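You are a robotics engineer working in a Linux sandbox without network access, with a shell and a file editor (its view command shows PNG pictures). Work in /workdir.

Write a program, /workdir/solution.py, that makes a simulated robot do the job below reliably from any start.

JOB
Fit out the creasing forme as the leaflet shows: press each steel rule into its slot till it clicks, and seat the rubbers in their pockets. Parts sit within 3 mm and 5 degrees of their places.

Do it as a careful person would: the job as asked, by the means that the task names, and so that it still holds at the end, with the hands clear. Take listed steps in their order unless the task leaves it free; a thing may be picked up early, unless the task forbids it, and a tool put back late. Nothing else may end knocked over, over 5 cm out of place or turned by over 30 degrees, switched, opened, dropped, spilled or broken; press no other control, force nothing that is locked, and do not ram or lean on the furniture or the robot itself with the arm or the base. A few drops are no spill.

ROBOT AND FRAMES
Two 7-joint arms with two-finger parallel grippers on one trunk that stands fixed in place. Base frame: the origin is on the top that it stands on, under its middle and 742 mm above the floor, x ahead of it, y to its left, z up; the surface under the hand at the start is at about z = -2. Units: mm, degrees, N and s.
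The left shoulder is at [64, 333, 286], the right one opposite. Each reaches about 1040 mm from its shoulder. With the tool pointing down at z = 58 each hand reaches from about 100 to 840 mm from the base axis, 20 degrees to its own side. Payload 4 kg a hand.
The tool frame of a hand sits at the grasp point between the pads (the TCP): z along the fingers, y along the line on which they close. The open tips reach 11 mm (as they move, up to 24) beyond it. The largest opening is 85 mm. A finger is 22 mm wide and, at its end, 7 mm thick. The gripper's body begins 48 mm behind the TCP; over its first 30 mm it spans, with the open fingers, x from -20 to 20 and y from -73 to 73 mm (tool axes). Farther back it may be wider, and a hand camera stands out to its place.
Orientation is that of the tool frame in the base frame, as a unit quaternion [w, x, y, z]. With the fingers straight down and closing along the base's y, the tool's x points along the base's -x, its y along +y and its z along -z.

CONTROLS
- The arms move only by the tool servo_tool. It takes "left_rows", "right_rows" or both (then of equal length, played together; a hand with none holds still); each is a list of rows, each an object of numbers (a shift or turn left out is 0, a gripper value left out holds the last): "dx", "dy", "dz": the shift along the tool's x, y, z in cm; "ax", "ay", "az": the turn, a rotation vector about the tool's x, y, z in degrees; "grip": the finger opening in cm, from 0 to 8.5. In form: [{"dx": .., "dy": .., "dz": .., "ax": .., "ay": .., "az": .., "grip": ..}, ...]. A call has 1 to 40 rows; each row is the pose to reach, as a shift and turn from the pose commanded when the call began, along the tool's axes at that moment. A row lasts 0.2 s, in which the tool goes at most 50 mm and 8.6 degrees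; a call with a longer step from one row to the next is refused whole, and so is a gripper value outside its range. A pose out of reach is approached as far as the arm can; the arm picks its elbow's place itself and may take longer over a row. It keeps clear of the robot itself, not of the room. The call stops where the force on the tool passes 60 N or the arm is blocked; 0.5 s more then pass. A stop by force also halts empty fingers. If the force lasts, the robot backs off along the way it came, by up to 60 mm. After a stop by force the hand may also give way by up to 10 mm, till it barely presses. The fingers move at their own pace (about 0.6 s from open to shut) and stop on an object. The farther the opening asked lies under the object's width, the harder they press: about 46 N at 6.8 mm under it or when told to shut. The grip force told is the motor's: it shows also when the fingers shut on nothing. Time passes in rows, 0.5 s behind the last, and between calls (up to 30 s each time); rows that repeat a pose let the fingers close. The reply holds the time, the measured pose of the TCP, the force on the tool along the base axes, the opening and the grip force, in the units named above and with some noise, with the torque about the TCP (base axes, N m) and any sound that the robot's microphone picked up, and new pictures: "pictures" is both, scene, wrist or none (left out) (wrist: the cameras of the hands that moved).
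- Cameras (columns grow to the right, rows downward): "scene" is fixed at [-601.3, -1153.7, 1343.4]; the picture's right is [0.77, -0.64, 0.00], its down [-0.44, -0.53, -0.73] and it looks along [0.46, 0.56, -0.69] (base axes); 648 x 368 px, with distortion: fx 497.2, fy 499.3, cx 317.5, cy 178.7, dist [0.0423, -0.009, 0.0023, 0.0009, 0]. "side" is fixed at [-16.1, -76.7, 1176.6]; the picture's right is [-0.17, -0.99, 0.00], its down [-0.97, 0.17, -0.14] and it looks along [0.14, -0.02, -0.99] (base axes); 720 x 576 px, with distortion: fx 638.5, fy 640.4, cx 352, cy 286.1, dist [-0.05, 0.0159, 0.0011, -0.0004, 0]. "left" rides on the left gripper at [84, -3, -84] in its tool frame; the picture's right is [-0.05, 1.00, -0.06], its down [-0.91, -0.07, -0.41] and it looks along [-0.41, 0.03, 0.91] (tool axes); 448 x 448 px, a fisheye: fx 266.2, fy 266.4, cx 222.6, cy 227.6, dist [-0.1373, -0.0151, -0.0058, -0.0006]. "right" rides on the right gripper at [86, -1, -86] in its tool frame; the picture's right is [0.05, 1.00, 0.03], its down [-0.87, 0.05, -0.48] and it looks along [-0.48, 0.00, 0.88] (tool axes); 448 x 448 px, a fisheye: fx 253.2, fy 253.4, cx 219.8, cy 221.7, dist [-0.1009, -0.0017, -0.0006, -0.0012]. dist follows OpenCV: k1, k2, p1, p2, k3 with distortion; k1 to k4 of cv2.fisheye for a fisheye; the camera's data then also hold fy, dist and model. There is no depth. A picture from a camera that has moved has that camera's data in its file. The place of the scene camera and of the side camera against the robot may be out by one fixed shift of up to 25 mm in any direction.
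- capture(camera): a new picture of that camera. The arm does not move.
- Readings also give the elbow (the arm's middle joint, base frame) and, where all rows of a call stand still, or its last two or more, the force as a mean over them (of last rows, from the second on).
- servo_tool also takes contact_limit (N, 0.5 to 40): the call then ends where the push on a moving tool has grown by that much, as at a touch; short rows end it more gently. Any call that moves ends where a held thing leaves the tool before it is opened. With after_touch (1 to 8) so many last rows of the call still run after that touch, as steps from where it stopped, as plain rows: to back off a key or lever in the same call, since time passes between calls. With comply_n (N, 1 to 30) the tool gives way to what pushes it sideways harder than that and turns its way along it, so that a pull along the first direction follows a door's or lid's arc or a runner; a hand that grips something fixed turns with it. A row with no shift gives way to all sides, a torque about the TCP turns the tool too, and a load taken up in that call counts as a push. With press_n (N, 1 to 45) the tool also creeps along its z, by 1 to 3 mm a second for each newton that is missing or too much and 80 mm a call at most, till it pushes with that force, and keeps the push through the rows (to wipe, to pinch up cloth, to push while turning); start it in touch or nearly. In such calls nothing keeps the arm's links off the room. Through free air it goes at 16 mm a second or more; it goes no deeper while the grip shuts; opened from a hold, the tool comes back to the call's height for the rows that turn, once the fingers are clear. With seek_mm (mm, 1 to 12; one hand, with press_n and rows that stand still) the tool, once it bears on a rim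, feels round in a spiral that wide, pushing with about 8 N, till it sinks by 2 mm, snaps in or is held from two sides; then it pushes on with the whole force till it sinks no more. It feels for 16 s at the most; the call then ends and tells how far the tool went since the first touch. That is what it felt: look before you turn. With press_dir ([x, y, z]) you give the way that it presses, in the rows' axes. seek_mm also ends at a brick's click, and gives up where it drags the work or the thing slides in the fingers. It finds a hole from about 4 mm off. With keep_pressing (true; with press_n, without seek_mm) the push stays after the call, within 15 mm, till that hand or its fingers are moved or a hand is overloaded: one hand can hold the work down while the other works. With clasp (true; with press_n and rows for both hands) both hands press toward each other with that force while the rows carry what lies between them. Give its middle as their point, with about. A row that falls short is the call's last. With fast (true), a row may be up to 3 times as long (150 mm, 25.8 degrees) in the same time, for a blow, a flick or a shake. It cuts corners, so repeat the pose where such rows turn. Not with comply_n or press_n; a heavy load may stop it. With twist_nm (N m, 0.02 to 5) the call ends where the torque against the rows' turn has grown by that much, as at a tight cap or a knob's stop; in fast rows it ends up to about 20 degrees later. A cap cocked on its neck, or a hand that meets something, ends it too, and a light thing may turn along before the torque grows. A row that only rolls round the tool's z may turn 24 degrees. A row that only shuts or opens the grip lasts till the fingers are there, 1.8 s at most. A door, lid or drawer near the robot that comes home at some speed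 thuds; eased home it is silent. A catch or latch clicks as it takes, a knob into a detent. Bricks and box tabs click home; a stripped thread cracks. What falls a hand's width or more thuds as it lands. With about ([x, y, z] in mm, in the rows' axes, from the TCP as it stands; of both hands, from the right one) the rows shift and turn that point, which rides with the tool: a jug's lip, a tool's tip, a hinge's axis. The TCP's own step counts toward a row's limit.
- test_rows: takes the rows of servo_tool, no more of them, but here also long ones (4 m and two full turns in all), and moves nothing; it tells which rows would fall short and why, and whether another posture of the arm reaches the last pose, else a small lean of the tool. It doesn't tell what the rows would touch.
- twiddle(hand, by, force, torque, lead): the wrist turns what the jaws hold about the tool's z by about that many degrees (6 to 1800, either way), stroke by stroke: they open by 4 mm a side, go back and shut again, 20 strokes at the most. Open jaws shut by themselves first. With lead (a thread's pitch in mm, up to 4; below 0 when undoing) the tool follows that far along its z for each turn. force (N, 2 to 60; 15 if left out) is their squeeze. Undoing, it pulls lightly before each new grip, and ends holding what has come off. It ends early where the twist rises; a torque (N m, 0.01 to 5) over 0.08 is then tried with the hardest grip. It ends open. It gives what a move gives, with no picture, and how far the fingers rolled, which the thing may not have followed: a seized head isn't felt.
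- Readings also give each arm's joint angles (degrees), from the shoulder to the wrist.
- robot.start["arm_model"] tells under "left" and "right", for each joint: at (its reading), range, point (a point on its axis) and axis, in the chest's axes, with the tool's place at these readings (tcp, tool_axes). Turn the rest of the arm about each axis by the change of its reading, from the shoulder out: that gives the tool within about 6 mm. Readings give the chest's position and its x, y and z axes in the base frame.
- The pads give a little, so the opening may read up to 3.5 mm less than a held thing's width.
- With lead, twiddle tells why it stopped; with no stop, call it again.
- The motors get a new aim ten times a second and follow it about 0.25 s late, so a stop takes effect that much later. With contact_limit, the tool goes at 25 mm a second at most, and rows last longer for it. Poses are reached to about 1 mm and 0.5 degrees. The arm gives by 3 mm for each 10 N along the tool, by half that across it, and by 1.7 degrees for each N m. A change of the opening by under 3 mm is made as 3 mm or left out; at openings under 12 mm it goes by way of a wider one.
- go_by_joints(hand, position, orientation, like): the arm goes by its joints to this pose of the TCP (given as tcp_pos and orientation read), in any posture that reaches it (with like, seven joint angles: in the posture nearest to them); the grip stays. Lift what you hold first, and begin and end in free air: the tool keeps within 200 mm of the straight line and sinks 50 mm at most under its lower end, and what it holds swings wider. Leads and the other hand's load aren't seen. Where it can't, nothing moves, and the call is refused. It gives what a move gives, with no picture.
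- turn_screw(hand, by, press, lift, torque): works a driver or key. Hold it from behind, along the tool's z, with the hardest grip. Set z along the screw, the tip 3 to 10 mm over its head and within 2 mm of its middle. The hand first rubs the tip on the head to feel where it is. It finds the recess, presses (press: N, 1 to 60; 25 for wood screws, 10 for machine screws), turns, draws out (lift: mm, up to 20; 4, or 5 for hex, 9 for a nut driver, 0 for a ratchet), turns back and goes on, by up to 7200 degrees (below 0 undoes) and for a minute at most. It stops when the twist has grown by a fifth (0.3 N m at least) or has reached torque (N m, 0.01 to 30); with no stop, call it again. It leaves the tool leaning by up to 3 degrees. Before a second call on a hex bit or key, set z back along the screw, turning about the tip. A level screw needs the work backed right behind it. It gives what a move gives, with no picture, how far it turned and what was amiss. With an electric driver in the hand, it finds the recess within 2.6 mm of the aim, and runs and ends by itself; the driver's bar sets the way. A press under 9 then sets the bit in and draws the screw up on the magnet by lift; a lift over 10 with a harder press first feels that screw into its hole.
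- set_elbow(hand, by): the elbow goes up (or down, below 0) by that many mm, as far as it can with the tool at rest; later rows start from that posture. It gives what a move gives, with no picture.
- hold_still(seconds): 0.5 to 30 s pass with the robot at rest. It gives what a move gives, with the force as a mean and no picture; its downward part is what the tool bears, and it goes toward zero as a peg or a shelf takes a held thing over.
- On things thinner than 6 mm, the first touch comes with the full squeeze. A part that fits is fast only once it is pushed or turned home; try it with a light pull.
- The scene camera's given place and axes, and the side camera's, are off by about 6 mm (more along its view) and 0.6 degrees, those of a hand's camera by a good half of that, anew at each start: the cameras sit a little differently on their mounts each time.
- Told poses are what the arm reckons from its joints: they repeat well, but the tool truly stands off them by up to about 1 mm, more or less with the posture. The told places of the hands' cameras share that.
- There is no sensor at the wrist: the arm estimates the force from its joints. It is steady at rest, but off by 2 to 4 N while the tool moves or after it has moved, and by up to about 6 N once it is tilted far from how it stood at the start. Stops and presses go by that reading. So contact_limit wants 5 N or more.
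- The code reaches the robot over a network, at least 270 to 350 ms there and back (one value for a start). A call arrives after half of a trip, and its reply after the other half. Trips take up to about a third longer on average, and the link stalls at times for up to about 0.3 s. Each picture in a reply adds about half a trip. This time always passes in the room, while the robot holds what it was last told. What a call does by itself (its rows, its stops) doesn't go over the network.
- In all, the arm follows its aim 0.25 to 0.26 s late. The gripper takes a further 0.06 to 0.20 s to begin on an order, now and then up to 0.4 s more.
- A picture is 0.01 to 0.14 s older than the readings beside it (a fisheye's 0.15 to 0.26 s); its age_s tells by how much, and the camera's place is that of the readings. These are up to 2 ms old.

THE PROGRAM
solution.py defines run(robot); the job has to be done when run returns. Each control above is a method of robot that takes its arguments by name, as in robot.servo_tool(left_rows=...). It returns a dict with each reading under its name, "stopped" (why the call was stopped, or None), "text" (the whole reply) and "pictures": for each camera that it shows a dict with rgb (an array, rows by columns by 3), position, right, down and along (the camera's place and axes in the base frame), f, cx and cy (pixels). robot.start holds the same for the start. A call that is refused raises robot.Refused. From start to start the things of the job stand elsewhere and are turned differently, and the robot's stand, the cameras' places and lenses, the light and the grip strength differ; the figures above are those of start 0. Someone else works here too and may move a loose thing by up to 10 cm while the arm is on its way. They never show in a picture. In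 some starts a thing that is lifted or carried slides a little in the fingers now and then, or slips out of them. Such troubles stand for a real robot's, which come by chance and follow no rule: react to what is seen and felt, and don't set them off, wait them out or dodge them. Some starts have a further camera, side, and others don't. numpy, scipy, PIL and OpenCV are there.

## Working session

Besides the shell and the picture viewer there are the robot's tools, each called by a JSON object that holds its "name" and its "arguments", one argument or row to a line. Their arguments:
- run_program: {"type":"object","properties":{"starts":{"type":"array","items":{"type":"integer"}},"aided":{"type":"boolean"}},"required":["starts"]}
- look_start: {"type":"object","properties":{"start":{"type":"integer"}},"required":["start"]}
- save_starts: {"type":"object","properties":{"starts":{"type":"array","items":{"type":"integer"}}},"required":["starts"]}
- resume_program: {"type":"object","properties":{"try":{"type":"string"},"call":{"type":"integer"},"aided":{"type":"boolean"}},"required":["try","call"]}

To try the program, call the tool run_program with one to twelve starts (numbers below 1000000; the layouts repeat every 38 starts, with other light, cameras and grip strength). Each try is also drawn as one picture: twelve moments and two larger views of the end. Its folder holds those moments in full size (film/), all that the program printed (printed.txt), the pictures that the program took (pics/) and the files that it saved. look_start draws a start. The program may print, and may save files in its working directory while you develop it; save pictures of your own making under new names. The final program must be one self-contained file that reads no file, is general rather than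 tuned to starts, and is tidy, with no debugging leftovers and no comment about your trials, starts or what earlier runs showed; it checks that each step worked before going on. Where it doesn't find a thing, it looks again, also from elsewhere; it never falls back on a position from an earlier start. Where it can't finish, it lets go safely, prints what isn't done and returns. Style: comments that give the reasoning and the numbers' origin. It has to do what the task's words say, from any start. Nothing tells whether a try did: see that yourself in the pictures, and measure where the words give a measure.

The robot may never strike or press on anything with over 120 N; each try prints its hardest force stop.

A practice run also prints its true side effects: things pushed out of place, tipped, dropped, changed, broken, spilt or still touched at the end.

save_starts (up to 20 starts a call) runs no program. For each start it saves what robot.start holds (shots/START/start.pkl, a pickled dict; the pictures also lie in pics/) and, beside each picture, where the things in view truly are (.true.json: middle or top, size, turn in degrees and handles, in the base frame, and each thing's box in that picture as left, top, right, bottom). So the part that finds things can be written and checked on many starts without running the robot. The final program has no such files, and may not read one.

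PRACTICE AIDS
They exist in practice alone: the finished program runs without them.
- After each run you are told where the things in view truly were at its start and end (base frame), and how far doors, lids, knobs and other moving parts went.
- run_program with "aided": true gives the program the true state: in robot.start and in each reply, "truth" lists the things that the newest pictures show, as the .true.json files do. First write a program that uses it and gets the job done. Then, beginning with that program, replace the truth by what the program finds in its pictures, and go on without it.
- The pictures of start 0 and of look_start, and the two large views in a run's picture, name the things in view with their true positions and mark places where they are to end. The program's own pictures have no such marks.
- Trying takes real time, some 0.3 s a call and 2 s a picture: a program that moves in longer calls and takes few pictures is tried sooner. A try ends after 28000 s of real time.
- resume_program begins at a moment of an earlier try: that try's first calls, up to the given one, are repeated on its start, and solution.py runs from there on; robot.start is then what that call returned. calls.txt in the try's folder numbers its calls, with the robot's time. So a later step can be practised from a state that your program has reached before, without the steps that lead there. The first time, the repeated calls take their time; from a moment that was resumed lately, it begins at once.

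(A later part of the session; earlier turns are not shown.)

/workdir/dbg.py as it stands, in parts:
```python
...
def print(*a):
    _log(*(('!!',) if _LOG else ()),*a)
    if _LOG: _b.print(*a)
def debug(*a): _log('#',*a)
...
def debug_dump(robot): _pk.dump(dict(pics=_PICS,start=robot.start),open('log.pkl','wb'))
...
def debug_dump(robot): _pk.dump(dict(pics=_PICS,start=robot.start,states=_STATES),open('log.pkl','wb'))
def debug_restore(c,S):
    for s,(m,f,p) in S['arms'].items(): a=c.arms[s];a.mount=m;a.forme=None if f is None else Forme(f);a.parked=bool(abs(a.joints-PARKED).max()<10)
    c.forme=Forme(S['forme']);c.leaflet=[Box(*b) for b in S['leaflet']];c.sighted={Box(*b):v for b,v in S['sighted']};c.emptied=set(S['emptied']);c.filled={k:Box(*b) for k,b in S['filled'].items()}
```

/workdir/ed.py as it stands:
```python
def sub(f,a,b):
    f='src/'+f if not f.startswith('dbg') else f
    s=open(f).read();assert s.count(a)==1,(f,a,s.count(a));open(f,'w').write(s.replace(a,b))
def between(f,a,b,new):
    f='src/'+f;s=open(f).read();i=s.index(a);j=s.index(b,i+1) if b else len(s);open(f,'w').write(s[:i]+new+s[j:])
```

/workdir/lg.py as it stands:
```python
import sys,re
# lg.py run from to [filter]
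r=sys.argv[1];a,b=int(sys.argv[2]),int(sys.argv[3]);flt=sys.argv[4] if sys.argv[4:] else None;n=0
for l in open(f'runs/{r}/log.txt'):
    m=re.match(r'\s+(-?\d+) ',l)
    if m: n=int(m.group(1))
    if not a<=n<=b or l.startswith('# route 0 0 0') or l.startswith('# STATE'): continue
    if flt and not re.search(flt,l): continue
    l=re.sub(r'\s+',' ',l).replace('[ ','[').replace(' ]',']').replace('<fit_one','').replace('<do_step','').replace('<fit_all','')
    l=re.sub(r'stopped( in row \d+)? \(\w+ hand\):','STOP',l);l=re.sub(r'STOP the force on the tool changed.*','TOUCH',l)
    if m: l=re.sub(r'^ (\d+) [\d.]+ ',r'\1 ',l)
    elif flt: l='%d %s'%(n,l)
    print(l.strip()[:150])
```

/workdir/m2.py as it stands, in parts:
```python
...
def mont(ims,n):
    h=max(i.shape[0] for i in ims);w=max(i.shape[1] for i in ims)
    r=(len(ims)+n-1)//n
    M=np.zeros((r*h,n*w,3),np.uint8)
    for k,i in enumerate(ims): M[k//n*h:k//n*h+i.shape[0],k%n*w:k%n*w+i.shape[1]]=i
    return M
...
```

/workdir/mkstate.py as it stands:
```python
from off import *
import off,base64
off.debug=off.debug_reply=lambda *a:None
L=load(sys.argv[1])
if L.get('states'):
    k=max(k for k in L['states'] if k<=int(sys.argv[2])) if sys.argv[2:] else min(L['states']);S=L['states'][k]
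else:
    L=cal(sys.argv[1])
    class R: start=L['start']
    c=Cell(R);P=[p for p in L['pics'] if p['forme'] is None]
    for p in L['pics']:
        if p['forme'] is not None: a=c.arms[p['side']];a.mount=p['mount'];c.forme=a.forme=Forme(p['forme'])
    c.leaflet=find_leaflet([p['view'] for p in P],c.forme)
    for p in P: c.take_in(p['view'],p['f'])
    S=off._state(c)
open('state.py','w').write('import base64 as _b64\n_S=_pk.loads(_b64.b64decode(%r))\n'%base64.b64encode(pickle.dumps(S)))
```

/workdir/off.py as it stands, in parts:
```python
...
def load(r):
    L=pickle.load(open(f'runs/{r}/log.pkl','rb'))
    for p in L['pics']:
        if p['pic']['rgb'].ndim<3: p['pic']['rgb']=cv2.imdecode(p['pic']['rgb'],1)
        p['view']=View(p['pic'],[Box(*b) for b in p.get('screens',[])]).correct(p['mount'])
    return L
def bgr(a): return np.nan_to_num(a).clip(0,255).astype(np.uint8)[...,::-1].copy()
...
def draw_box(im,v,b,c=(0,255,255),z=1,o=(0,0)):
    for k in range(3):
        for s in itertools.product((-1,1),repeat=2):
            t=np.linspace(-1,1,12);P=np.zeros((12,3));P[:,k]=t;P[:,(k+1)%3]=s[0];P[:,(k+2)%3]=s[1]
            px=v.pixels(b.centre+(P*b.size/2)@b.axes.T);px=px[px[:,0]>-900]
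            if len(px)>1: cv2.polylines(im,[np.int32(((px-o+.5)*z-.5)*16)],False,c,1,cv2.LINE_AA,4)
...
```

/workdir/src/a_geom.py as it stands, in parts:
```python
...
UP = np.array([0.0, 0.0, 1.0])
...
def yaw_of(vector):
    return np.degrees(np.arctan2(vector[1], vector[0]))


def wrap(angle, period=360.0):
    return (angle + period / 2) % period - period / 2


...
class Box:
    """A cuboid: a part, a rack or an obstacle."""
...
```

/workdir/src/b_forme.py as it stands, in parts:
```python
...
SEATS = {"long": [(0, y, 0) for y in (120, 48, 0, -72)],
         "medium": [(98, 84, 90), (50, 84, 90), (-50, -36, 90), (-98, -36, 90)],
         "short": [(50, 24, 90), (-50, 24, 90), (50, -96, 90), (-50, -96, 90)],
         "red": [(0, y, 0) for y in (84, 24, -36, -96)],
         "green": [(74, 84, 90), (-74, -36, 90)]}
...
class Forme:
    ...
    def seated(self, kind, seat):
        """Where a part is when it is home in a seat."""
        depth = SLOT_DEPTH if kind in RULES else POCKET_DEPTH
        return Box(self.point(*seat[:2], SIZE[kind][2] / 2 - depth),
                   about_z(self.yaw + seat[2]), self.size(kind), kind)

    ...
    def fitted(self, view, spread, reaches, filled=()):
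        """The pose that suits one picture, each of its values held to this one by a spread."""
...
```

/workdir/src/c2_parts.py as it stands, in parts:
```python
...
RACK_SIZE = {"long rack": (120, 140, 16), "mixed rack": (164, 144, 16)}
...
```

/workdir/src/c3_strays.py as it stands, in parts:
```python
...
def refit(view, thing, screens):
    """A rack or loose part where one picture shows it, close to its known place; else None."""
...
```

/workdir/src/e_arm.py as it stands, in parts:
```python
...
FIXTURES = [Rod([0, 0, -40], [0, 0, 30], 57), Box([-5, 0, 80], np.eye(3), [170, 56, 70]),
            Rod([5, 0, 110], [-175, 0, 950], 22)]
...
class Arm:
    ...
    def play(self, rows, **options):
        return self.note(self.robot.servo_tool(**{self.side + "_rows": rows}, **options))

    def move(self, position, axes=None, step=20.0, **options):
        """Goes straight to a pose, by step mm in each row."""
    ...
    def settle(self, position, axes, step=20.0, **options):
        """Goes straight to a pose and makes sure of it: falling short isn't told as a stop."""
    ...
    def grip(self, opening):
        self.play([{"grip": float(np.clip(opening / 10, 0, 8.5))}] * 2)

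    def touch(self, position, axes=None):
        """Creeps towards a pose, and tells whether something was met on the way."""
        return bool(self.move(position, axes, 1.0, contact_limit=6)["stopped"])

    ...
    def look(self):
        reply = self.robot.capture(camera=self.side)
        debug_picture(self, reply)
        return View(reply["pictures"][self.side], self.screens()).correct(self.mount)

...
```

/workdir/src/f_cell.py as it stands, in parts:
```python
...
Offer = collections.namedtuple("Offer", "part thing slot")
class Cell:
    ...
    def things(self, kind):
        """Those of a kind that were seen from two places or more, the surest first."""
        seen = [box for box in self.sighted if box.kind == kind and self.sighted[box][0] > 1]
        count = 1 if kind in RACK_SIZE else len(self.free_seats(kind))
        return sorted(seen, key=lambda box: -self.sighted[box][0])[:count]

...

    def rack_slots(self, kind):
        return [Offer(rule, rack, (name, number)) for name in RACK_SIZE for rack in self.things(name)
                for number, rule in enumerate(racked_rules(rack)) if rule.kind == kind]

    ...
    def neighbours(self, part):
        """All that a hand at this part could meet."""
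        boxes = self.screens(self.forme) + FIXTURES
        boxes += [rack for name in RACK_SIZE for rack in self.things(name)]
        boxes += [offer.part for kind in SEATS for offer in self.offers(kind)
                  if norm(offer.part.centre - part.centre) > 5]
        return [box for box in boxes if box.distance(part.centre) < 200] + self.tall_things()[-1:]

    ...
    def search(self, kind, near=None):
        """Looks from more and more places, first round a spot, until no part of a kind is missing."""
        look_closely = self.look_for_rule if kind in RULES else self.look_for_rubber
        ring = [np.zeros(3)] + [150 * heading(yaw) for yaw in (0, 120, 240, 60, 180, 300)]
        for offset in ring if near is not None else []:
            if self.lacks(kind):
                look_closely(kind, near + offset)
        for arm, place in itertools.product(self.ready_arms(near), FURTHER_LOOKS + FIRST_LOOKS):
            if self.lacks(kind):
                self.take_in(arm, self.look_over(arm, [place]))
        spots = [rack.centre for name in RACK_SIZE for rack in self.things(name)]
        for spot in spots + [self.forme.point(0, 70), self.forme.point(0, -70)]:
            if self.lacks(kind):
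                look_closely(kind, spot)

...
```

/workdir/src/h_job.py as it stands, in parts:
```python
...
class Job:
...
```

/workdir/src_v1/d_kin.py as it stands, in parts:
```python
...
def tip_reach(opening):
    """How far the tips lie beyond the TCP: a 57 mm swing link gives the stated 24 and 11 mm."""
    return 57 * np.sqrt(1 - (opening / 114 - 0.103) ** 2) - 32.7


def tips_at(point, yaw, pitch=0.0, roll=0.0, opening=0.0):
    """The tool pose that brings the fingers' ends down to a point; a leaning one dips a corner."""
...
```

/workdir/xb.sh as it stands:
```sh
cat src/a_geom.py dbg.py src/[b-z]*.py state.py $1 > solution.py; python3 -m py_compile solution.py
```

```bash
cd /workdir && python3 lg.py 018_start5 95 121; echo; python3 lg.py 018_start5 158 161;  echo; python3 lg.py 018_start5 180 203; echo; python3 lg.py 018_start5 225 228; python3 lg.py 018_start5 290 296; grep -n "passe\|60 N" runs/018_start5/log.txt | cut -c1-200;  python3 lg.py 018_start5 352 357; python3 lg.py 018_start5 372 377
```

```text
95 r move<settle<put [350.8 -9.9 54.4] y-0.2 t0 g 1.9 77 F [0 1 0]
96 r move<touch<put [350.6 -9.7 39.] y-0.3 t0 g 1.9 77 F [-1 1 2] TOUCH
# SHORT long 1.8964449192016772 1.8964449192016772 [0.04 0.15 -1.9]
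97 r press<press_home<put [350.6 -9.5 38.9] y-0.3 t0 g 1.9 76 F [-4 -2 19]
98 r press<press_home<put [350.6 -9.5 38.8] y-0.3 t0 g 1.9 77 F [-6 -5 32]
99 r press<press_home<put [350.5 -9.4 38.7] y-0.3 t0 g 1.9 77 F [-9 -7 45]
100 r press<ease<press_home [350.6 -9.6 39.] y-0.5 t0 g 1.9 76 F [-2 1 1]
101 r grip<put [350.5 -9.9 38.1] y-0.5 t0 g 13.9 0 F [1 1 1]
102 r move<put [350.7 -9.6 53.2] y-0.5 t0 g 13.9 0 F [0 2 -1]
103 r move<put [350.5 -9.4 96.7] y-0.5 t0 g 13.9 0 F [0 2 0]
104 r grip<press_on_edge<put [350.4 -9.5 96.9] y-0.5 t0 g 0.0 66 F [0 1 -2]
105 r move<settle<press_on_edge [350.5 -6.4 56.3] y-0.5 t0 g 0.0 66 F [0 1 -1]
106 r move<touch<press_on_edge [350.9 -6.4 46.5] y-0.5 t0 g 0.0 66 F [1 1 2] TOUCH
107 r press<press_home<press_on_edge [351.1 -5.6 45.9] y-0.5 t0 g 0.0 66 F [-3 -1 20]
108 r press<press_home<press_on_edge [351.1 -5.6 45.7] y-0.5 t0 g 0.0 66 F [-5 -4 32]
109 r press<press_home<press_on_edge [350.9 -5.9 45.1] y-0.3 t0 g 0.0 66 F [-8 -7 44]
110 r press<ease<press_home [350.9 -6.4 46.5] y-0.3 t0 g 0.0 67 F [0 1 0]
111 r move<press_on_edge<put [350.4 -6.7 104.5] y-0.3 t0 g 0.0 66 F [0 1 0]
!! Setback with a long rule: a rule doesn't click, so it is taken to be upside down
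112 r move<back_off<let_go [350.4 -6.8 104.5] y-0.3 t0 g 0.0 66 F [0 1 0]
# PLAN long right [350.56 -9.55 9.71] [0. 0. -1.] 180 0 0 [0. -0. -27.42] 13.890751554826592
113 r grip<take [350.4 -6.8 104.4] y-0.3 t0 g 13.9 0 F [0 1 0]
114 r leg<travel<take [350.2 -9.1 97.3] y-0.3 t0 g 13.9 0 F [0 1 1]
115 picture 20 take
116 r move<settle<take [350.5 -9.7 53.4] y-0.3 t0 g 13.9 0 F [1 0 0]
117 r move<settle<take [351.1 -9.5 37.3] y-0.3 t0 g 13.9 0 F [1 1 2]
118 r grip<take [351.1 -9.9 37.2] y-0.3 t0 g 1.9 76 F [1 0 2]
119 r move<take [350.3 -9.5 51.3] y-0.3 t0 g 1.9 77 F [0 2 -3]
120 r move<take [350.4 -9. 97.8] y-0.3 t0 g 0.0 43 F [-1 -1 -2]
!! Setback with a long rule: a part slipped as it was lifted
121 r move<back_off<let_go [350.4 -9.1 97.5] y-0.3 t0 g 0.0 66 F [-1 -1 -2] STOP the held thing left the tool; the comma

158 r move<settle<take [374. -3.2 42.9] y25.4 t0 g 31.6 0 F [1 0 2]
159 r move<touch<take [373.9 -2.7 33.5] y25.4 t0 g 31.6 0 F [-2 1 1] TOUCH
160 r grip<take [374.2 -2.5 34.3] y25.4 t0 g 22.0 23 F [0 1 2]
161 r move<take [374.7 -2.9 50.] y25.9 t0 g 18.0 0 F [0 2 0] STOP the held thing left the tool; the comma
!! Setback with a long rule: a part slipped as it was lifted

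180 l move<settle<take [312. -34. 42.8] y26.3 t0 g 31.9 0 F [2 1 1]
181 l move<touch<take [311.6 -34.7 33.7] y26.3 t0 g 31.9 0 F [0 2 2] TOUCH
182 l grip<take [311.9 -34.8 34.5] y25.8 t0 g 22.0 23 F [0 0 2]
183 l move<take [311.1 -34. 48.9] y26.2 t0 g 22.0 24 F [-2 2 0]
184 l move<take [311. -33.5 94.4] y26.2 t0 g 22.0 24 F [-1 1 1]
# HAND-OVER 6.034646585206818 (180, 30, array([6.68, -0. , 28.19])) (array([18.77, 46.09, -13.86, 94.88, -29.68, 70.9 , 15.58]), array([-12.83, 49.82,
185 r grip<hand_over [156.5 -713.2 453.] y-75.8 t0 g 13.6 0 F [1 0 -2]
# route 0.06 0.06 0 19.234095916207878
186 l leg<travel<hand_over [316.8 -33.7 115.8] y26.4 t1 g 22.0 23 F [1 1 3]
187 l leg<travel<hand_over [307.1 -2.8 151.8] y-38.6 t45 g 22.0 23 F [2 3 0]
188 l leg<travel<hand_over [299.5 0.3 129.9] y-38.2 t47 g 22.0 23 F [2 3 2]
189 r leg<leg<travel [366.7 -453.6 239.2] y-137.5 t47 g 13.9 0 F [2 0 1]
190 r leg<leg<travel [324.3 -164.9 150.2] y172.1 t72 g 13.6 0 F [2 -2 2]
191 r move<settle<hand_over [309.5 -75.5 120.9] y171.9 t72 g 13.9 0 F [2 1 -1]
192 r move<settle<hand_over [305.9 -52.1 112.5] y171.9 t72 g 13.9 0 F [2 2 2]
193 r grip<hand_over [306.4 -52. 113.6] y171.9 t72 g 1.9 77 F [1 2 2]
194 l grip<hand_over [299.9 0.3 129.8] y-38.1 t47 g 32.5 0 F [2 1 3]
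195 l move<hand_over [365.5 33.2 198.2] y-38.1 t47 g 32.5 0 F [2 1 2]
196 l leg<leg<travel [467.9 447.2 308.4] y17.6 t23 g 32.5 0 F [1 1 1]
197 l leg<leg<travel [155.3 712.9 453.1] y76.0 t0 g 32.5 0 F [1 2 1]
# route 0.5 0 0 9.31559367056854
198 r leg<travel<put [491.4 -45.3 373.3] y-179.9 t79 g 1.9 77 F [1 2 -2]
199 r leg<leg<travel [473.3 89.9 184.4] y-82.0 t48 g 1.9 76 F [1 2 1]
!! Setback with a long rule: it found no way there; nothing moved
200 r move<let_go [473.2 90. 48.8] y-82.0 t48 g 1.9 76 F [1 0 3] TOUCH
201 r grip<let_go [473.3 90.1 48.8] y-82.0 t48 g 9.9 0 F [2 0 2]
202 r move<back_off<let_go [473.5 89.9 101.2] y-82.0 t48 g 9.9 0 F [2 0 -1]
# route 0.2 0 0 11.221128459291549
203 r leg<travel<make_room_for [506.1 169.5 285.2] y-51.6 t71 g 9.9 0 F [3 3 1]

225 l move<settle<take [501.4 162.7 27.3] y156.6 t0 g 32.5 0 F [1 1 0]
226 l move<touch<take [501.8 163. 16.5] y156.6 t0 g 32.5 0 F [-1 1 2] TOUCH
227 l grip<take [501.9 162.7 17.5] y157.0 t0 g 21.7 23 F [-2 0 2]
228 l move<take [501.8 163.4 31.9] y156.7 t0 g 17.7 0 F [0 2 1] STOP the held thing left the tool; the comman
!! Setback with a long rule: a part slipped as it was lifted
290 l move<settle<take [495.8 149.8 27.4] y159.8 t0 g 32.5 0 F [0 -1 1]
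291 l move<touch<take [495.6 149.5 16.4] y159.8 t0 g 32.5 0 F [0 1 4]
292 l grip<take [496.4 149.4 17.2] y159.8 t0 g 22.0 24 F [0 2 8]
293 l move<take [494.5 149.4 30.] y159.8 t0 g 21.7 24 F [-1 1 -1]
294 l move<take [496.3 149.6 78.9] y159.3 t0 g 21.7 24 F [0 0 0]
# HAND-OVER 6.100675300033447 (180, 30, array([6.69, -0. , 28.19])) (array([11.23, 34.22, -17.63, 118.86, -49.56, 43.1 , 133.02]), array([-13.02, 53.7
295 r grip<hand_over [156.7 -712.5 453.2] y-75.9 t0 g 13.9 0 F [3 0 -1]
# route 0 0.06 0 0.29421488274667595
296 l leg<travel<hand_over [313.2 16.1 135.5] y-134.3 t36 g 17.7 0 F [2 2 2] STOP the held thing left the tool; the commanded pose
!! Setback with a long rule: the arm was stopped on its way
590:  374 939.9 r move<drag<fit_one [364.8  -0.3  41. ] y-3.6 t21 g 0.0 65 F [2 2 0] stopped in row 21 (right hand): the force on the tool passed its limit pop
352 l leg<travel<make_room_for [234.2 -34.1 219.3] y178.2 t45 g 32.5 0 F [0 -1 1]
353 l leg<leg<travel [447.7 384.1 315.8] y-39.0 t27 g 32.5 0 F [-2 1 2]
354 l leg<leg<travel [155.5 713.1 453.2] y76.1 t0 g 32.5 0 F [0 1 0]
# route 0 0.06 0 9.317055413402429
!! Setback with a long rule: it found no way there; nothing moved
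355 r move<let_go [349.5 -23.5 67.7] y-142.9 t81 g 1.9 76 F [1 0 0] TOUCH
356 r grip<let_go [349.4 -23.8 68.1] y-143.0 t81 g 9.9 0 F [2 1 1]
357 r move<back_off<let_go [349.3 -24.1 100.9] y-143.3 t82 g 9.9 0 F [0 2 -1]
# route 0 0.06 0 -3.65826570201002
372 r move<settle<drag [365.6 3.9 47.7] y-3.6 t20 g 0.0 65 F [2 1 -1]
373 r move<touch<drag [365.8 4.5 38.3] y-3.6 t20 g 0.0 73 F [-1 0 0] TOUCH
374 r move<drag [364.8 -0.3 41.] y-3.6 t21 g 0.0 65 F [2 2 0] STOP the force on the tool passed its limit pop
375 r press<ease<drag [365. -0.3 38.4] y-3.6 t21 g 0.0 65 F [1 2 2]
376 r move<back_off<drag [365.4 -1.2 100.5] y-3.6 t21 g 0.0 65 F [2 2 -2]
377 r leg<travel<go_easiest [305.9 -1.3 126.1] y-0.1 t15 g 0.0 65 F [3 2 -2]
```

```bash
cd /workdir && grep -h RESULT runs/01[4-7]_start3/log.txt | cut -c1-100; for r in 7 10; do n=$(python3 lg.py 018_start$r 0 999 'no way' | head -1 | cut -d' ' -f1); echo == $r; python3 lg.py 018_start$r $((n-3)) $((n+12)) | grep -v picture; done
```

```text
# RESULT 0 1.5 0 [422.0, -330.0, -6.0] 24.3 24.3 5.4 70.48333365083653
# RESULT 0 3.5 0 [423.0, -330.0, -6.0] 24.3 24.3 17.0 70.78333365083652
# RESULT 0 20 0 [424.0, -330.0, -6.0] 24.3 24.3 38.7 69.28333365083652
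# RESULT 20 1.5 0 [425.0, -331.0, -6.0] 24.8 24.8 4.7 70.08333365083652
# RESULT 20 3.5 0 [425.0, -331.0, -6.0] 24.3 24.3 16.5 69.38333365083653
# RESULT 20 3.5 12 [425.0, -331.0, -6.0] 24.3 24.3 17.3 69.08333365083652
# RESULT 20 20 12 [425.0, -332.0, -6.0] 24.3 24.3 39.0 70.18333365083653
# RESULT 20 1.5 12 [425.0, -333.0, -6.0] 24.3 23.2 0.1 11.183333650836527
== 7
252 r grip<take [242.8 -442.9 42.1] y79.6 t20 g 2.1 61 F [2 1 1]
253 r move<take [243. -443.5 56.1] y79.6 t20 g 2.1 62 F [2 0 0]
254 r move<take [242.7 -442.9 102.8] y79.6 t20 g 2.1 61 F [3 2 0]
# route 0.06 0.06 0 15.78515719361451
255 r leg<travel<put [253.9 -458.7 115.6] y79.9 t19 g 2.1 61 F [1 1 0]
!! Setback with a short rule: it found no way there; nothing moved
256 r move<let_go [253.6 -458. 51.7] y79.9 t19 g 2.1 61 F [2 1 2] TOUCH
257 r grip<let_go [253.6 -458.1 51.6] y79.9 t19 g 10.1 0 F [2 0 1]
258 r move<back_off<let_go [253.2 -458.2 101.] y79.9 t19 g 10.1 0 F [2 0 0]
259 r leg<travel<go_easiest [255.6 -509.9 125.4] y90.1 t15 g 10.1 0 F [1 2 1]
260 r grip<look_at<look_round [256.1 -509.9 125.8] y90.1 t15 g 84.8 0 F [1 2 0]
262 r leg<travel<go_easiest [168.8 -519. 80.] y38.3 t45 g 84.8 0 F [1 1 1]
# route 0 0.06 0 -2.379503456150495
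264 r leg<travel<go_easiest [283.9 -570.9 99.5] y103.3 t42 g 84.8 0 F [1 1 0]
265 r leg<travel<go_easiest [281.4 -557.9 79.5] y103.7 t45 g 84.8 0 F [2 0 1]
# stands [244.06 -437.59 12.1] [np.float64(0.0), np.float64(0.0)]
# stands [207.62 -430.95 12.1] [np.float64(0.7)]
# stands [171.19 -424.31 12.1] [np.float64(0.0), np.float64(0.0)]
# stands [134.75 -417.67 12.1] [np.float64(0.0), np.float64(0.0)]
# stands [260.37 -57.8 12.14] [np.float64(0.0)]
# stands [249.1 -180.75 12.14] [np.float64(0.0)]
# plate [243.52 -509.93 -4.91 114.47 12.28 2.51] 0.2259608
267 r leg<travel<go_easiest [405.4 -509.7 125.7] y89.8 t15 g 84.8 0 F [3 0 -1]
== 10
273 l move<take [173.5 454.2 110.] y-92.8 t30 g 1.9 58 F [-1 -2 -1]
# route 0.2 0.5 0 12.09847659846011
274 l leg<travel<put [186.1 525.2 150.1] y-90.8 t22 g 1.9 58 F [0 -1 -1]
275 l leg<leg<leg [398.3 623.4 151.] y-81.6 t17 g 1.9 59 F [0 2 -3]
276 l leg<leg<leg [654.7 425.6 267.5] y-86.7 t49 g 1.9 58 F [0 -2 -3]
!! Setback with a short rule: it found no way there; nothing moved
277 l move<let_go [655.1 426.3 34.3] y-86.5 t49 g 1.9 58 F [-2 -2 -4] TOUCH
278 l grip<let_go [654.7 426.1 34.2] y-86.6 t49 g 10.1 0 F [-1 -2 -4]
279 l move<back_off<let_go [653.6 425.4 108.4] y-86.6 t49 g 10.1 0 F [-2 -2 -3]
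# route 0.06 0 0 20
280 l leg<travel<go_easiest [691.5 421.2 164.] y-87.9 t57 g 10.1 0 F [-1 -1 -3]
281 l leg<travel<go_easiest [614.4 426.8 134.1] y-0.1 t15 g 10.1 0 F [1 -1 -2]
282 l grip<look_at<look_round [614.6 427. 133.5] y-0.1 t15 g 85.2 0 F [0 -1 -2]
# route 0 0.06 0 -1.7275291158239625
284 l leg<leg<travel [591.4 398.2 91.4] y27.9 t24 g 85.2 0 F [0 2 -2]
285 l leg<leg<travel [622.4 342.3 126.1] y58.1 t48 g 85.2 0 F [0 2 -3]
286 l leg<travel<go_easiest [608.7 337.9 87.6] y54.3 t45 g 85.2 0 F [0 1 -3]
# route 0.2 0.2 0 -2.2988615399808765
288 l leg<travel<go_easiest [642.1 357.9 215.7] y71.5 t54 g 85.2 0 F [0 2 -4]
```

```bash
cd /workdir && for r in 2 4 7 10 18; do echo == $r; python3 lg.py 018_start$r 0 999 'SEEN' | awk '{printf "%s:%.2f ",$1,$(NF-1)}'; echo; python3 lg.py 018_start$r 0 999 '!!|INSPECT|plate|HAND|DRAG' | cut -c1-100 | head -14; done
```

```text
== 2
48:1.00 65:0.93 83:0.00 99:0.95 117:0.86 134:0.93 157:0.97 176:0.91 194:0.98 213:1.00 230:1.00 247:1.00 264:1.00 286:0.67 305:1.00 324:1.00 
83 !! Setback with a long rule: a part isn't where it was
327 !! Setback with a red rubber: the fingers missed a part
== 4
47:0.90 69:1.00 87:1.00 106:1.00 124:0.82 141:0.89 158:0.89 177:0.91 194:0.87 211:1.00 266:0.97 283:0.98 304:1.00 321:1.00 339:1.00 360:1.00 386:1.00 
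217 !! Setback with a short rule: the arm was stopped on its way
228 # plate [422.49 12.51 18.74 90.15 -1.15 0.17] 0.8119361
234 # plate [422.73 12.69 18.74 90.1 -0. 0.] 0.79828167
239 # HAND-OVER 4.99428052484448 (0, 0, array([0. , 0. , 25.96])) (array([74.33, 28.1 , 20.23, 108.1
288 !! Setback with a short rule: a part slipped as it was lifted
414 # INSPECT (0, 84, 0) 0.805921052631579 [1.14 0.89 -2.82] [-2.75 -1.57 -0.93]
== 7
47:0.98 63:1.00 82:1.00 99:1.00 121:0.90 140:0.93 161:0.97 178:0.83 201:0.80 223:1.00 249:0.98 279:0.75 365:0.85 383:0.86 405:1.00 426:1.00 450:1.00 468:1.00 
255 !! Setback with a short rule: it found no way there; nothing moved
266 # plate [243.52 -509.93 -4.91 114.47 12.28 2.51] 0.2259608
272 # plate [266.72 -455.37 3.23 76.77 -2.65 57.61] 0.59601766
294 # DRAG [265.9 -455.15 2.32] [0.05 0.54 -0.84] [33.51 10.1 0.]
317 # plate [271.98 -456.8 -5.04 78.78 -0.06 -4.21] 0.56852585
322 # plate [277.09 -457.71 -5.03 78.73 -0. -0.] 0.20203793
322 !! Setback with a short rule: a part isn't where it was
331 # plate [272.61 -457.17 -4.25 80.08 -0.24 16.59] 0.5264433
335 # plate [271.46 -456.5 -4.25 75.73 -0.24 16.59] 0.29624322
340 # HAND-OVER 5.314368091698489 (180, 0, array([0. , 0. , 25.95])) (array([20.76, 37.74, -16.1 , 1
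447 # INSPECT (0, -96, 0) 0.9722222222222222 [0.36 -0.18 0.12] [5.42 -0.96 0.93]
447 # INSPECT (0, 84, 0) 0.9294871794871795 [0.18 0.01 -0.71] [1.33 -0.26 -0.06]
447 # INSPECT (0, 24, 0) 0.9546925566343043 [-0.55 0.14 0.02] [1.65 -0.79 -0.11]
447 # INSPECT (0, -36, 0) 0.9385113268608415 [0.18 -0.05 -0.46] [-4.47 0.57 -0.07]
== 10
54:0.92 71:0.89 88:0.98 105:0.93 123:0.49 140:0.48 157:0.74 178:1.00 193:0.87 214:1.00 230:0.80 248:0.79 268:1.00 
123 !! Setback with a medium rule: a part isn't where it was
131 # plate [263.27 270.72 4.43 36.6 -9.97 -9.56] 0.22876708
183 !! Setback with a medium rule: a part slipped as it was lifted
276 !! Setback with a short rule: it found no way there; nothing moved
292 # plate [673.13 437.66 0.98 121.6 0.16 1.1] 0.64859533
298 # plate [673.74 437.57 0.98 122.13 0. 0.] 0.72417235
301 !! Setback with a short rule: the fingers missed a part
315 # plate [670.03 439.91 2.18 121.99 -1.85 0.02] 0.61971486
319 # plate [669.54 438.68 2.18 121.21 -0. 0.] 0.7104306
322 !! Setback with a short rule: the fingers missed a part
333 # plate [670.1 438.71 1.03 122.31 -1.25 3.1] 0.62214154
339 # plate [670.59 438.68 1.03 120.25 -0. 0.] 0.72677004
342 !! Setback with a short rule: the fingers missed a part
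356 # plate [668.84 438.18 1.46 121.6 0.6 0.24] 0.6211095
== 18
48:0.97 67:0.98 83:0.98 99:1.00 116:0.90 132:0.91 148:0.85 165:0.89 182:1.00 199:1.00 216:1.00 238:1.00 256:0.00 
256 !! Setback with a red rubber: a part isn't where it was
```

```bash
cd /workdir && python3 lg.py 018_start10 292 302 | grep -v -E "stands|route"; python3 lg.py 018_start10 303 999 'grip<take|touch<take' | grep -v ' 0 F.*0\]$' | awk 'NR<14' | cut -c1-90; echo; python3 lg.py 018_start2 280 327 'PLAN|SEEN|grip<take|SHORT|TOUCH' | cut -c1-130; python3 lg.py 018_start2 80 84; python3 lg.py 018_start4 402 414 | grep -v route | cut -c1-80
```

```text
292 picture 47 look_at<look_round<look_for_rule
# plate [673.13 437.66 0.98 121.6 0.16 1.1] 0.64859533
# PLAN short left [673.12 437.65 -0.02] [-0. 1. -0.] 270 90 0 [0. 23.34 -0.] 51.73488769240254
293 l grip<take [567.3 457.6 87.9] y-16.1 t45 g 52.3 0 F [0 -3 -2]
294 l leg<travel<take [605.3 469.6 135.8] y-20.7 t52 g 52.3 0 F [-2 -2 -4]
295 l leg<leg<travel [670.8 568.1 86.1] y-77.7 t29 g 52.3 0 F [0 0 -2]
296 l leg<leg<travel [665.2 437.9 113.4] y-148.5 t1 g 52.3 0 F [-1 1 0]
297 l leg<travel<take [673.8 437.4 83.8] y-148.5 t0 g 52.3 0 F [1 0 0]
298 picture 48 take
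# plate [673.74 437.57 0.98 122.13 0. 0.] 0.72417235
299 l move<settle<take [673.4 437.9 31.5] y-148.0 t0 g 52.3 0 F [0 1 -2]
300 l move<touch<take [673.6 437.7 21.2] y-148.0 t0 g 52.3 0 F [0 1 -1] TOUCH
301 l grip<take [675.4 438.3 25.2] y-148.0 t1 g 37.2 0 F [1 0 4]
!! Setback with a short rule: the fingers missed a part
302 l move<back_off<let_go [674. 438. 104.6] y-148.0 t0 g 37.2 0 F [-1 0 -3]
316 l grip<take [585. 502.1 88.] y-35.1 t45 g 52.3 0 F [-1 0 -1]
321 l move<touch<take [669.4 439. 21.3] y31.3 t0 g 52.3 0 F [0 0 0] TOUCH
322 l grip<take [671.4 438.8 25.4] y31.2 t0 g 37.7 1 F [0 -1 4]
334 l grip<take [564.4 467.6 87.6] y-15.0 t45 g 52.3 0 F [-1 0 -4]
341 l move<touch<take [670.8 438.9 21.] y-149.7 t0 g 52.3 0 F [-1 1 2] TOUCH
342 l grip<take [672.4 439.2 25.3] y-149.7 t0 g 37.7 1 F [0 1 5]
357 l grip<take [581.8 503.1 88.] y-34.8 t45 g 52.3 0 F [-1 -2 -3]
362 l move<touch<take [668.3 437.3 21.1] y30.3 t0 g 52.3 1 F [-2 0 4]
363 l grip<take [670.6 437.9 25.6] y30.3 t0 g 35.3 1 F [0 0 11]
375 l grip<take [564. 466.5 88.] y-15.2 t45 g 52.3 0 F [-2 -1 -2]
382 l move<touch<take [667.1 436.3 21.3] y-150.9 t0 g 52.3 0 F [-2 -1 -1] TOUCH
383 l grip<take [668.5 435.5 23.5] y-150.9 t0 g 37.7 1 F [0 0 3]
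398 l grip<take [578.4 499. 88.] y-35.4 t45 g 52.3 0 F [0 -2 -2]

282 r grip<take [156.4 -712.4 452.5] y-76.1 t0 g 60.0 0 F [1 1 -1]
286 # SEEN [-2.89 -0.67 0.] -0.3494560196356389 0.6666666666666666 -0.04902699726880408
290 r grip<take [932.2 -143.7 28.] y-19.5 t45 g 46.7 8 F [-2 -2 -1]
296 # SHORT red 0.08772645560876668 0.08772645560876668 [0.38 -0.2 0.25]
301 # PLAN red right [338.71 208.87 6.47] [0. 0. 1.] 0 180 0 [0. 0. 22.54] 23.43541487859439
302 r grip<take [594.8 -62.7 101.7] y-5.9 t45 g 23.6 0 F [0 -1 -3]
305 # SEEN [-0.31 -0.98 0.] 0.04414399290046411 1.0 -0.02043273597236231
308 r grip<take [338.4 208.1 29.4] y-167.1 t0 g 11.0 11 F [-1 0 0]
316 # SHORT red 2.3785189895425276 0.2785189895425262 [-0.25 0.91 -0.28]
321 # PLAN red right [169.47 -56.27 6.48] [0. 0. 1.] 0 180 0 [0. 0. 22.53] 23.44978379899633
322 r grip<take [546.4 -57.1 103.2] y83.8 t0 g 23.6 0 F [0 -1 0]
324 # SEEN [-0.01 -0.8 0.] -0.03658062827469166 1.0 -0.013339908060702172
327 r grip<take [169.6 -56.8 29.7] y-6.4 t0 g 7.2 0 F [-1 1 0]
80 r grip<take [512. -53.4 102.4] y84.2 t0 g 14.1 0 F [0 1 -1]
# route 0 0.06 0 20
81 r leg<travel<take [774.7 -218.2 138.4] y107.6 t4 g 14.1 0 F [-1 0 -2]
82 r leg<travel<take [781.6 -211. 104.7] y109.2 t3 g 14.1 0 F [0 -1 -2]
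83 picture 18 take
# SEEN [0. 0. 0.] 0.0 0.0 0
!! Setback with a long rule: a part isn't where it was
84 r move<back_off<let_go [781.6 -211.7 106.] y109.1 t3 g 14.1 0 F [0 -1 -2]
402 r move<put [355. 111.2 102.1] y-94.5 t0 g 57.3 0 F [0 -2 -2]
403 r leg<travel<go_easiest [310.4 129.4 162.3] y-44.7 t15 g 57.3 0 F [0 -2 -2]
404 r grip<look_at<look_round [310.8 129.2 162.] y-44.8 t15 g 85.1 0 F [0 -2 -1]
405 picture 54 look_at<look_round<inspect_rubbers
406 r leg<leg<travel [639.6 149.2 345.4] y11.9 t61 g 85.1 0 F [1 1 -3]
407 r leg<leg<travel [424.8 37.5 396.7] y152.4 t64 g 85.1 0 F [3 2 -2]
408 r leg<travel<go_easiest [374. -37.3 112.2] y99.7 t45 g 85.1 0 F [4 1 -2]
409 picture 55 look_at<look_round<inspect_rubbers
410 r leg<travel<go_easiest [391.8 -23.8 142.5] y104.3 t48 g 85.1 0 F [2 1 -3]
411 r leg<leg<travel [469.3 139.3 133.9] y41.9 t37 g 85.1 0 F [2 -1 -3]
412 r leg<leg<travel [241.1 140.3 211.4] y-27.6 t46 g 85.1 0 F [0 0 -2]
413 r leg<travel<go_easiest [230.8 119.2 112.4] y-15.4 t45 g 85.1 0 F [-1 0 0]
414 picture 56 look_at<look_round<inspect_rubbers
# INSPECT (0, 84, 0) 0.805921052631579 [1.14 0.89 -2.82] [-2.75 -1.57 -0.93]
```

```bash
cd /workdir && python3 - <<'E'
from off import *
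ims=[]
L=load('018_start2');p=L['pics'][18];im=bgr(p['view'].rgb);S=L['states'][max(k for k in L['states'] if k<83)]
for b,v in S['sighted']: draw_box(im,p['view'],Box(*b))
for b in S['leaflet']: draw_box(im,p['view'],Box(*b),(255,0,255))
ims.append(im)
L=load('018_start10');p=[p for p in L['pics'] if p['call']==123][0];im=bgr(p['view'].rgb);S=L['states'][max(k for k in L['states'] if k<123)]
for b,v in S['sighted']: draw_box(im,p['view'],Box(*b))
ims.append(im)
p=L['pics'][48];ims.append(bgr(p['view'].rgb));print([t for t in p['truth'] if 'short' in t['name']],Forme(p['forme']).table)
L=load('018_start4')
for k in (54,55,56):
    p=L['pics'][k];im=bgr(p['view'].rgb);f=Forme(p['forme']);print(f.fitted(p['view'],[2,2,2,.5,1e-4],(3,2,1.5)).pose-f.pose)
    for s in SEATS['red']: draw_box(im,p['view'],f.seated('red',s))
    ims.append(im)
cv2.imwrite('v/a.png',mont(ims,3))
E
```

```text
[{'name': 'short creasing rule', 'centre': [285.0, 442.0, 19.0], 'size': [42.0, 2.0, 24.0], 'yaw': -93.0, 'tilt': 0, 'foot_top_z': [7.0, 32.0]}, {'name': 'short creasing rule', 'centre': [383.0, -42.0, 19.0], 'size': [42.0, 2.0, 24.0], 'yaw': 86.0, 'tilt': 0, 'foot_top_z': [7.0, 31.0]}] 0.5209767728229622
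[ 0.36 -0.04  0.24  0.09  0.  ]
[-0.03 -0.56 -0.59 -0.21 -0.  ]
[-0.62  0.44  1.51 -0.26  0.  ]
```

View /workdir/v/a.png

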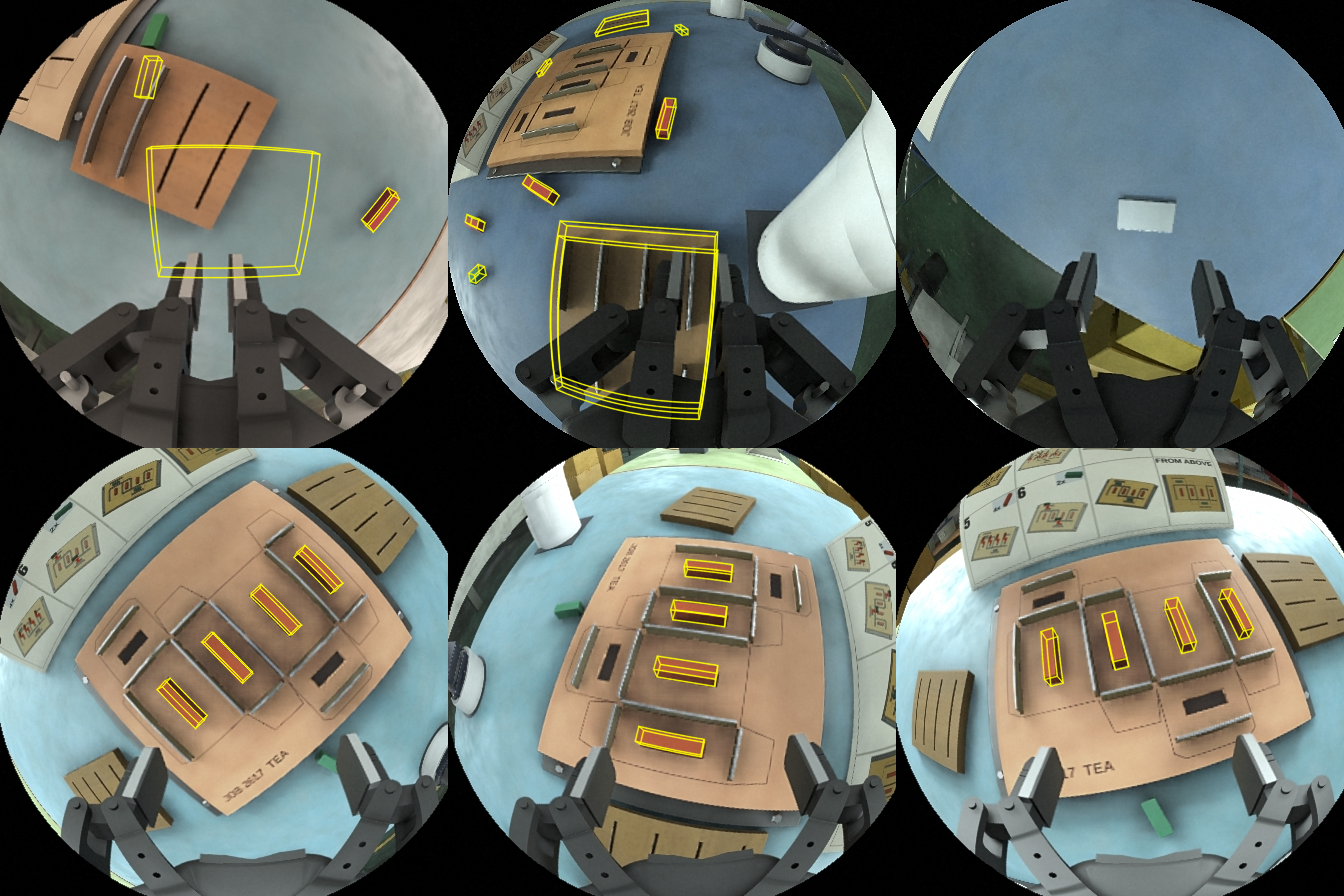

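```bash
cd /workdir && python3 - <<'E'
from ed import *
sub('f_cell.py','''    def rack_slots(self, kind):
        return [Offer(rule, rack, (name, number)) for name in RACK_SIZE for rack in self.things(name)
''','''    def racks(self):
        return [rack for name in RACK_SIZE for rack in self.things(name)]

    def rack_slots(self, kind):
        return [Offer(rule, rack, (rack.kind, number)) for rack in self.racks()
''')
sub('f_cell.py','''+ FIXTURES
        boxes += [rack for name in RACK_SIZE for rack in self.things(name)]
''','''+ self.racks() + FIXTURES
''')
sub('f_cell.py','''spots = [rack.centre for name in RACK_SIZE for rack in self.things(name)]''','''spots = [rack.centre for rack in self.racks()]''')
E
python3 lg.py 018_start4 228 238 'PLAN|grip<take|touch'; python3 lg.py 018_start7 331 340 'PLAN|grip<take|touch'; python3 lg.py 018_start10 290 999 'PLAN' | awk '{printf "%s ", $12}'
python3 mkstate.py 018_start10 298; cat > x4.py <<'E'
def run(robot):
  try:
    j=Job(robot);c=j.cell;debug_restore(c,_S)
    a=c.arms['left'];f=a.forme;rule=c.things('short')[0];L,_,W=rule.size
    for ends,slack,mode in [(1,10,'slow'),(1,5,'plain'),(1,10,'lift'),(1,10,'press4'),(1,10,'press15'),(1,10,'liftslow'),(0,10,'plain'),(0,10,'slow'),(0,10,'lift'),(0,10,'press4'),(0,10,'press15')]:
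        w=L if ends else W
        a.grip(w+slack);rule=refit(a.look(),rule,[]) or rule
        yaw=min((rule.yaw+90*ends+k for k in (0,180)),key=lambda y:abs(wrap(y-yaw_of(a.axes[:,0])-30)))
        pos,ax=tips_at(np.r_[rule.centre[:2],f.table],yaw,0,0,w+slack)
        a.move(pos+60*UP,ax);a.settle(pos+5*UP,ax);a.touch(pos-6*UP,ax);z=a.position[2];ext=tip_reach(w)-tip_reach(w+slack)
        if mode=='plain': a.grip(w-4.5)
        if mode=='slow':
            for g in (w+slack-3.5,w+slack-7,w-1,w-4.5): a.grip(g)
        if mode=='lift': a.play([{'dz':-ext/10}]*3+[{'dz':-ext/10,'grip':(w-4.5)/10}]*4)
        if mode=='liftslow': a.play([{'dz':-(tip_reach(max(g,w))-tip_reach(w+slack))/10,'grip':g/10} for g in np.linspace(w+slack-3.5,w-4.5,4) for _ in range(2)])
        if mode[:5]=='press': a.play([{}]*2+[{'grip':(w-4.5)/10}]*5,press_n=int(mode[5:]))
        g=a.opening;dz=a.position[2]-z
        if mode in('slow','press15'): a.look()
        r=a.move(pos+30*UP,ax,3)
        debug('RESULT',ends,slack,mode,'w %.1f gap %.1f touch %.1f rise %.1f ext %.1f'%(w,g,z-pos[2],dz,ext),a.holds)
        if a.holds: a.move(pos+5*UP,ax,10);a.touch(pos-4*UP,ax);a.grip(w+10)
        a.move(pos+60*UP,ax)
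  finally: debug_dump(robot)
E
sh xb.sh x4.py
```

```text
228 # PLAN short left [422.48 12.53 17.74] [0. -1. 0.] 90 90 0 [0. -23.38 0.] 51.353505108520714
229 l grip<take [413.7 153.8 86.3] y-82.7 t45 g 51.2 0 F [2 -1 1]
236 l move<touch<take [422.7 12.5 38.3] y-179.8 t0 g 51.2 0 F [0 0 2] TOUCH
237 l grip<take [423. 11.8 39.9] y-179.8 t0 g 41.3 19 F [-1 -1 4]
331 # PLAN short right [272.33 -457.12 -5.59] [0. 0.96 -0.29] 270 270 0 [0. 23.4 -0.] 51.1533646686286
332 r grip<take [304.9 -564.2 80.1] y104.5 t45 g 51.2 0 F [2 0 1]
337 r move<touch<take [278.9 -458.1 15.9] y-9.8 t17 g 51.2 0 F [3 0 1] TOUCH
338 r grip<take [279.4 -458.9 17.7] y-10.0 t16 g 40.7 32 F [3 0 6]
270 90 270 270 270 270 270 90 270 270 270 270 270 
```

{"name": "resume_program", "arguments": {
  "try": "018_start10",
  "call": 298,
  "aided": true
}}

```text
start 10: the program ran to its end; ended at 916 s after 110 calls; force stops 1, the hardest at 60 N; side effects: none; picture: runs/019_start10/film.png
truly, at the start (base frame, mm): ejection rubber middle [480.0, 303.0, 8.0], turned 81.0 degrees; ejection rubber middle [340.0, 261.0, 8.0], turned -116.0 degrees; ejection rubber middle [475.0, -45.0, 8.0], turned -177.0 degrees; ejection rubber middle [197.0, 174.0, 8.0], turned 174.0 degrees; ejection rubber middle [184.0, -110.0, 8.0], turned 114.0 degrees; ejection rubber middle [455.0, 376.0, 8.0], turned -152.0 degrees; long creasing rule middle [343.0, -292.0, 19.0], turned -82.0 degrees; long creasing rule middle [338.0, -257.0, 19.0], turned -82.0 degrees; long creasing rule middle [333.0, -222.0, 19.0], turned -82.0 degrees; long creasing rule middle [327.0, -186.0, 19.0], turned -82.0 degrees; medium creasing rule middle [281.0, 352.0, 19.0], turned -93.0 degrees; medium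 creasing rule middle [243.0, 354.0, 19.0], turned -93.0 degrees; medium creasing rule middle [206.0, 356.0, 19.0], turned -93.0 degrees; medium creasing rule middle [168.0, 358.0, 19.0], turned -93.0 degrees; short creasing rule middle [285.0, 442.0, 19.0], turned -93.0 degrees; short creasing rule middle [248.0, 444.0, 19.0], turned -93.0 degrees
truly, at the end (base frame, mm): ejection rubber middle [480.0, 303.0, 8.0], turned 81.0 degrees; ejection rubber middle [340.0, 261.0, 8.0], turned -116.0 degrees; ejection rubber middle [475.0, -45.0, 8.0], turned -177.0 degrees; ejection rubber middle [197.0, 174.0, 8.0], turned 174.0 degrees; ejection rubber middle [184.0, -110.0, 8.0], turned 114.0 degrees; ejection rubber middle [455.0, 376.0, 8.0], turned -152.0 degrees; long creasing rule middle [333.0, -14.0, 19.0], turned -94.0 degrees; long creasing rule middle [338.0, 61.0, 19.0], turned -94.0 degrees; long creasing rule middle [341.0, 111.0, 19.0], turned -94.0 degrees; long creasing rule middle [346.0, 186.0, 19.0], turned -94.0 degrees; medium creasing rule middle [395.0, 145.0, 19.0], turned -94.0 degrees; medium creasing rule middle [233.0, 30.0, 19.0], turned -94.0 degrees; medium creasing rule middle [283.0, 27.0, 19.0], turned -94.0 degrees; medium creasing rule middle [445.0, 142.0, 19.0], turned -94.0 degrees; short creasing rule middle [285.0, 442.0, 19.0], turned -93.0 degrees; short creasing rule middle [383.0, -42.0, 19.0], turned 86.0 degrees
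```

```bash
cd /workdir && r=$(ls runs | tail -1); grep RESULT runs/$r/log.txt; python3 lg.py $r 4 10
```

```text
# RESULT 1 10 slow w 41.7 gap 37.7 touch 0.0 rise 3.9 ext 1.6 False
# RESULT 1 5 plain w 41.7 gap 37.7 touch 0.1 rise 3.0 ext 0.7 False
# RESULT 1 10 lift w 41.7 gap 37.7 touch 0.2 rise 3.8 ext 1.6 False
# RESULT 1 10 press4 w 41.7 gap 37.2 touch 0.0 rise 4.1 ext 1.6 False
# RESULT 1 10 press15 w 41.7 gap 34.1 touch -0.1 rise 4.3 ext 1.6 False
# RESULT 1 10 liftslow w 41.7 gap 37.9 touch 0.1 rise 3.9 ext 1.6 False
# RESULT 0 10 plain w 24.3 gap 24.0 touch 0.3 rise 0.8 ext 0.8 True
# RESULT 0 10 slow w 24.3 gap 24.0 touch 0.0 rise 1.0 ext 0.8 True
# RESULT 0 10 lift w 24.3 gap 23.5 touch 0.4 rise 0.9 ext 0.8 True
# RESULT 0 10 press4 w 24.3 gap 18.7 touch 0.2 rise 0.9 ext 0.8 False
# RESULT 0 10 press15 w 24.3 gap 17.5 touch 0.1 rise 1.0 ext 0.8 False
4 l move<settle [673.5 435.3 25.2] y-147.2 t0 g 52.3 0 F [1 1 -2]
5 l move<settle [673.8 436.6 26.6] y-147.2 t1 g 52.3 0 F [0 1 -2]
6 l move<settle [674.2 435.9 26.5] y-147.2 t0 g 52.3 0 F [-2 1 -2]
7 l move<touch [674.6 435.7 21.2] y-147.2 t0 g 52.3 0 F [0 0 0] TOUCH
8 l grip [674.4 435.9 21.9] y-147.1 t0 g 48.5 0 F [1 1 0]
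9 l grip [673.9 436.7 22.5] y-147.1 t0 g 43.2 0 F [0 1 2]
10 l grip [674.2 435.9 24.6] y-147.1 t0 g 40.3 1 F [-2 0 3]
```

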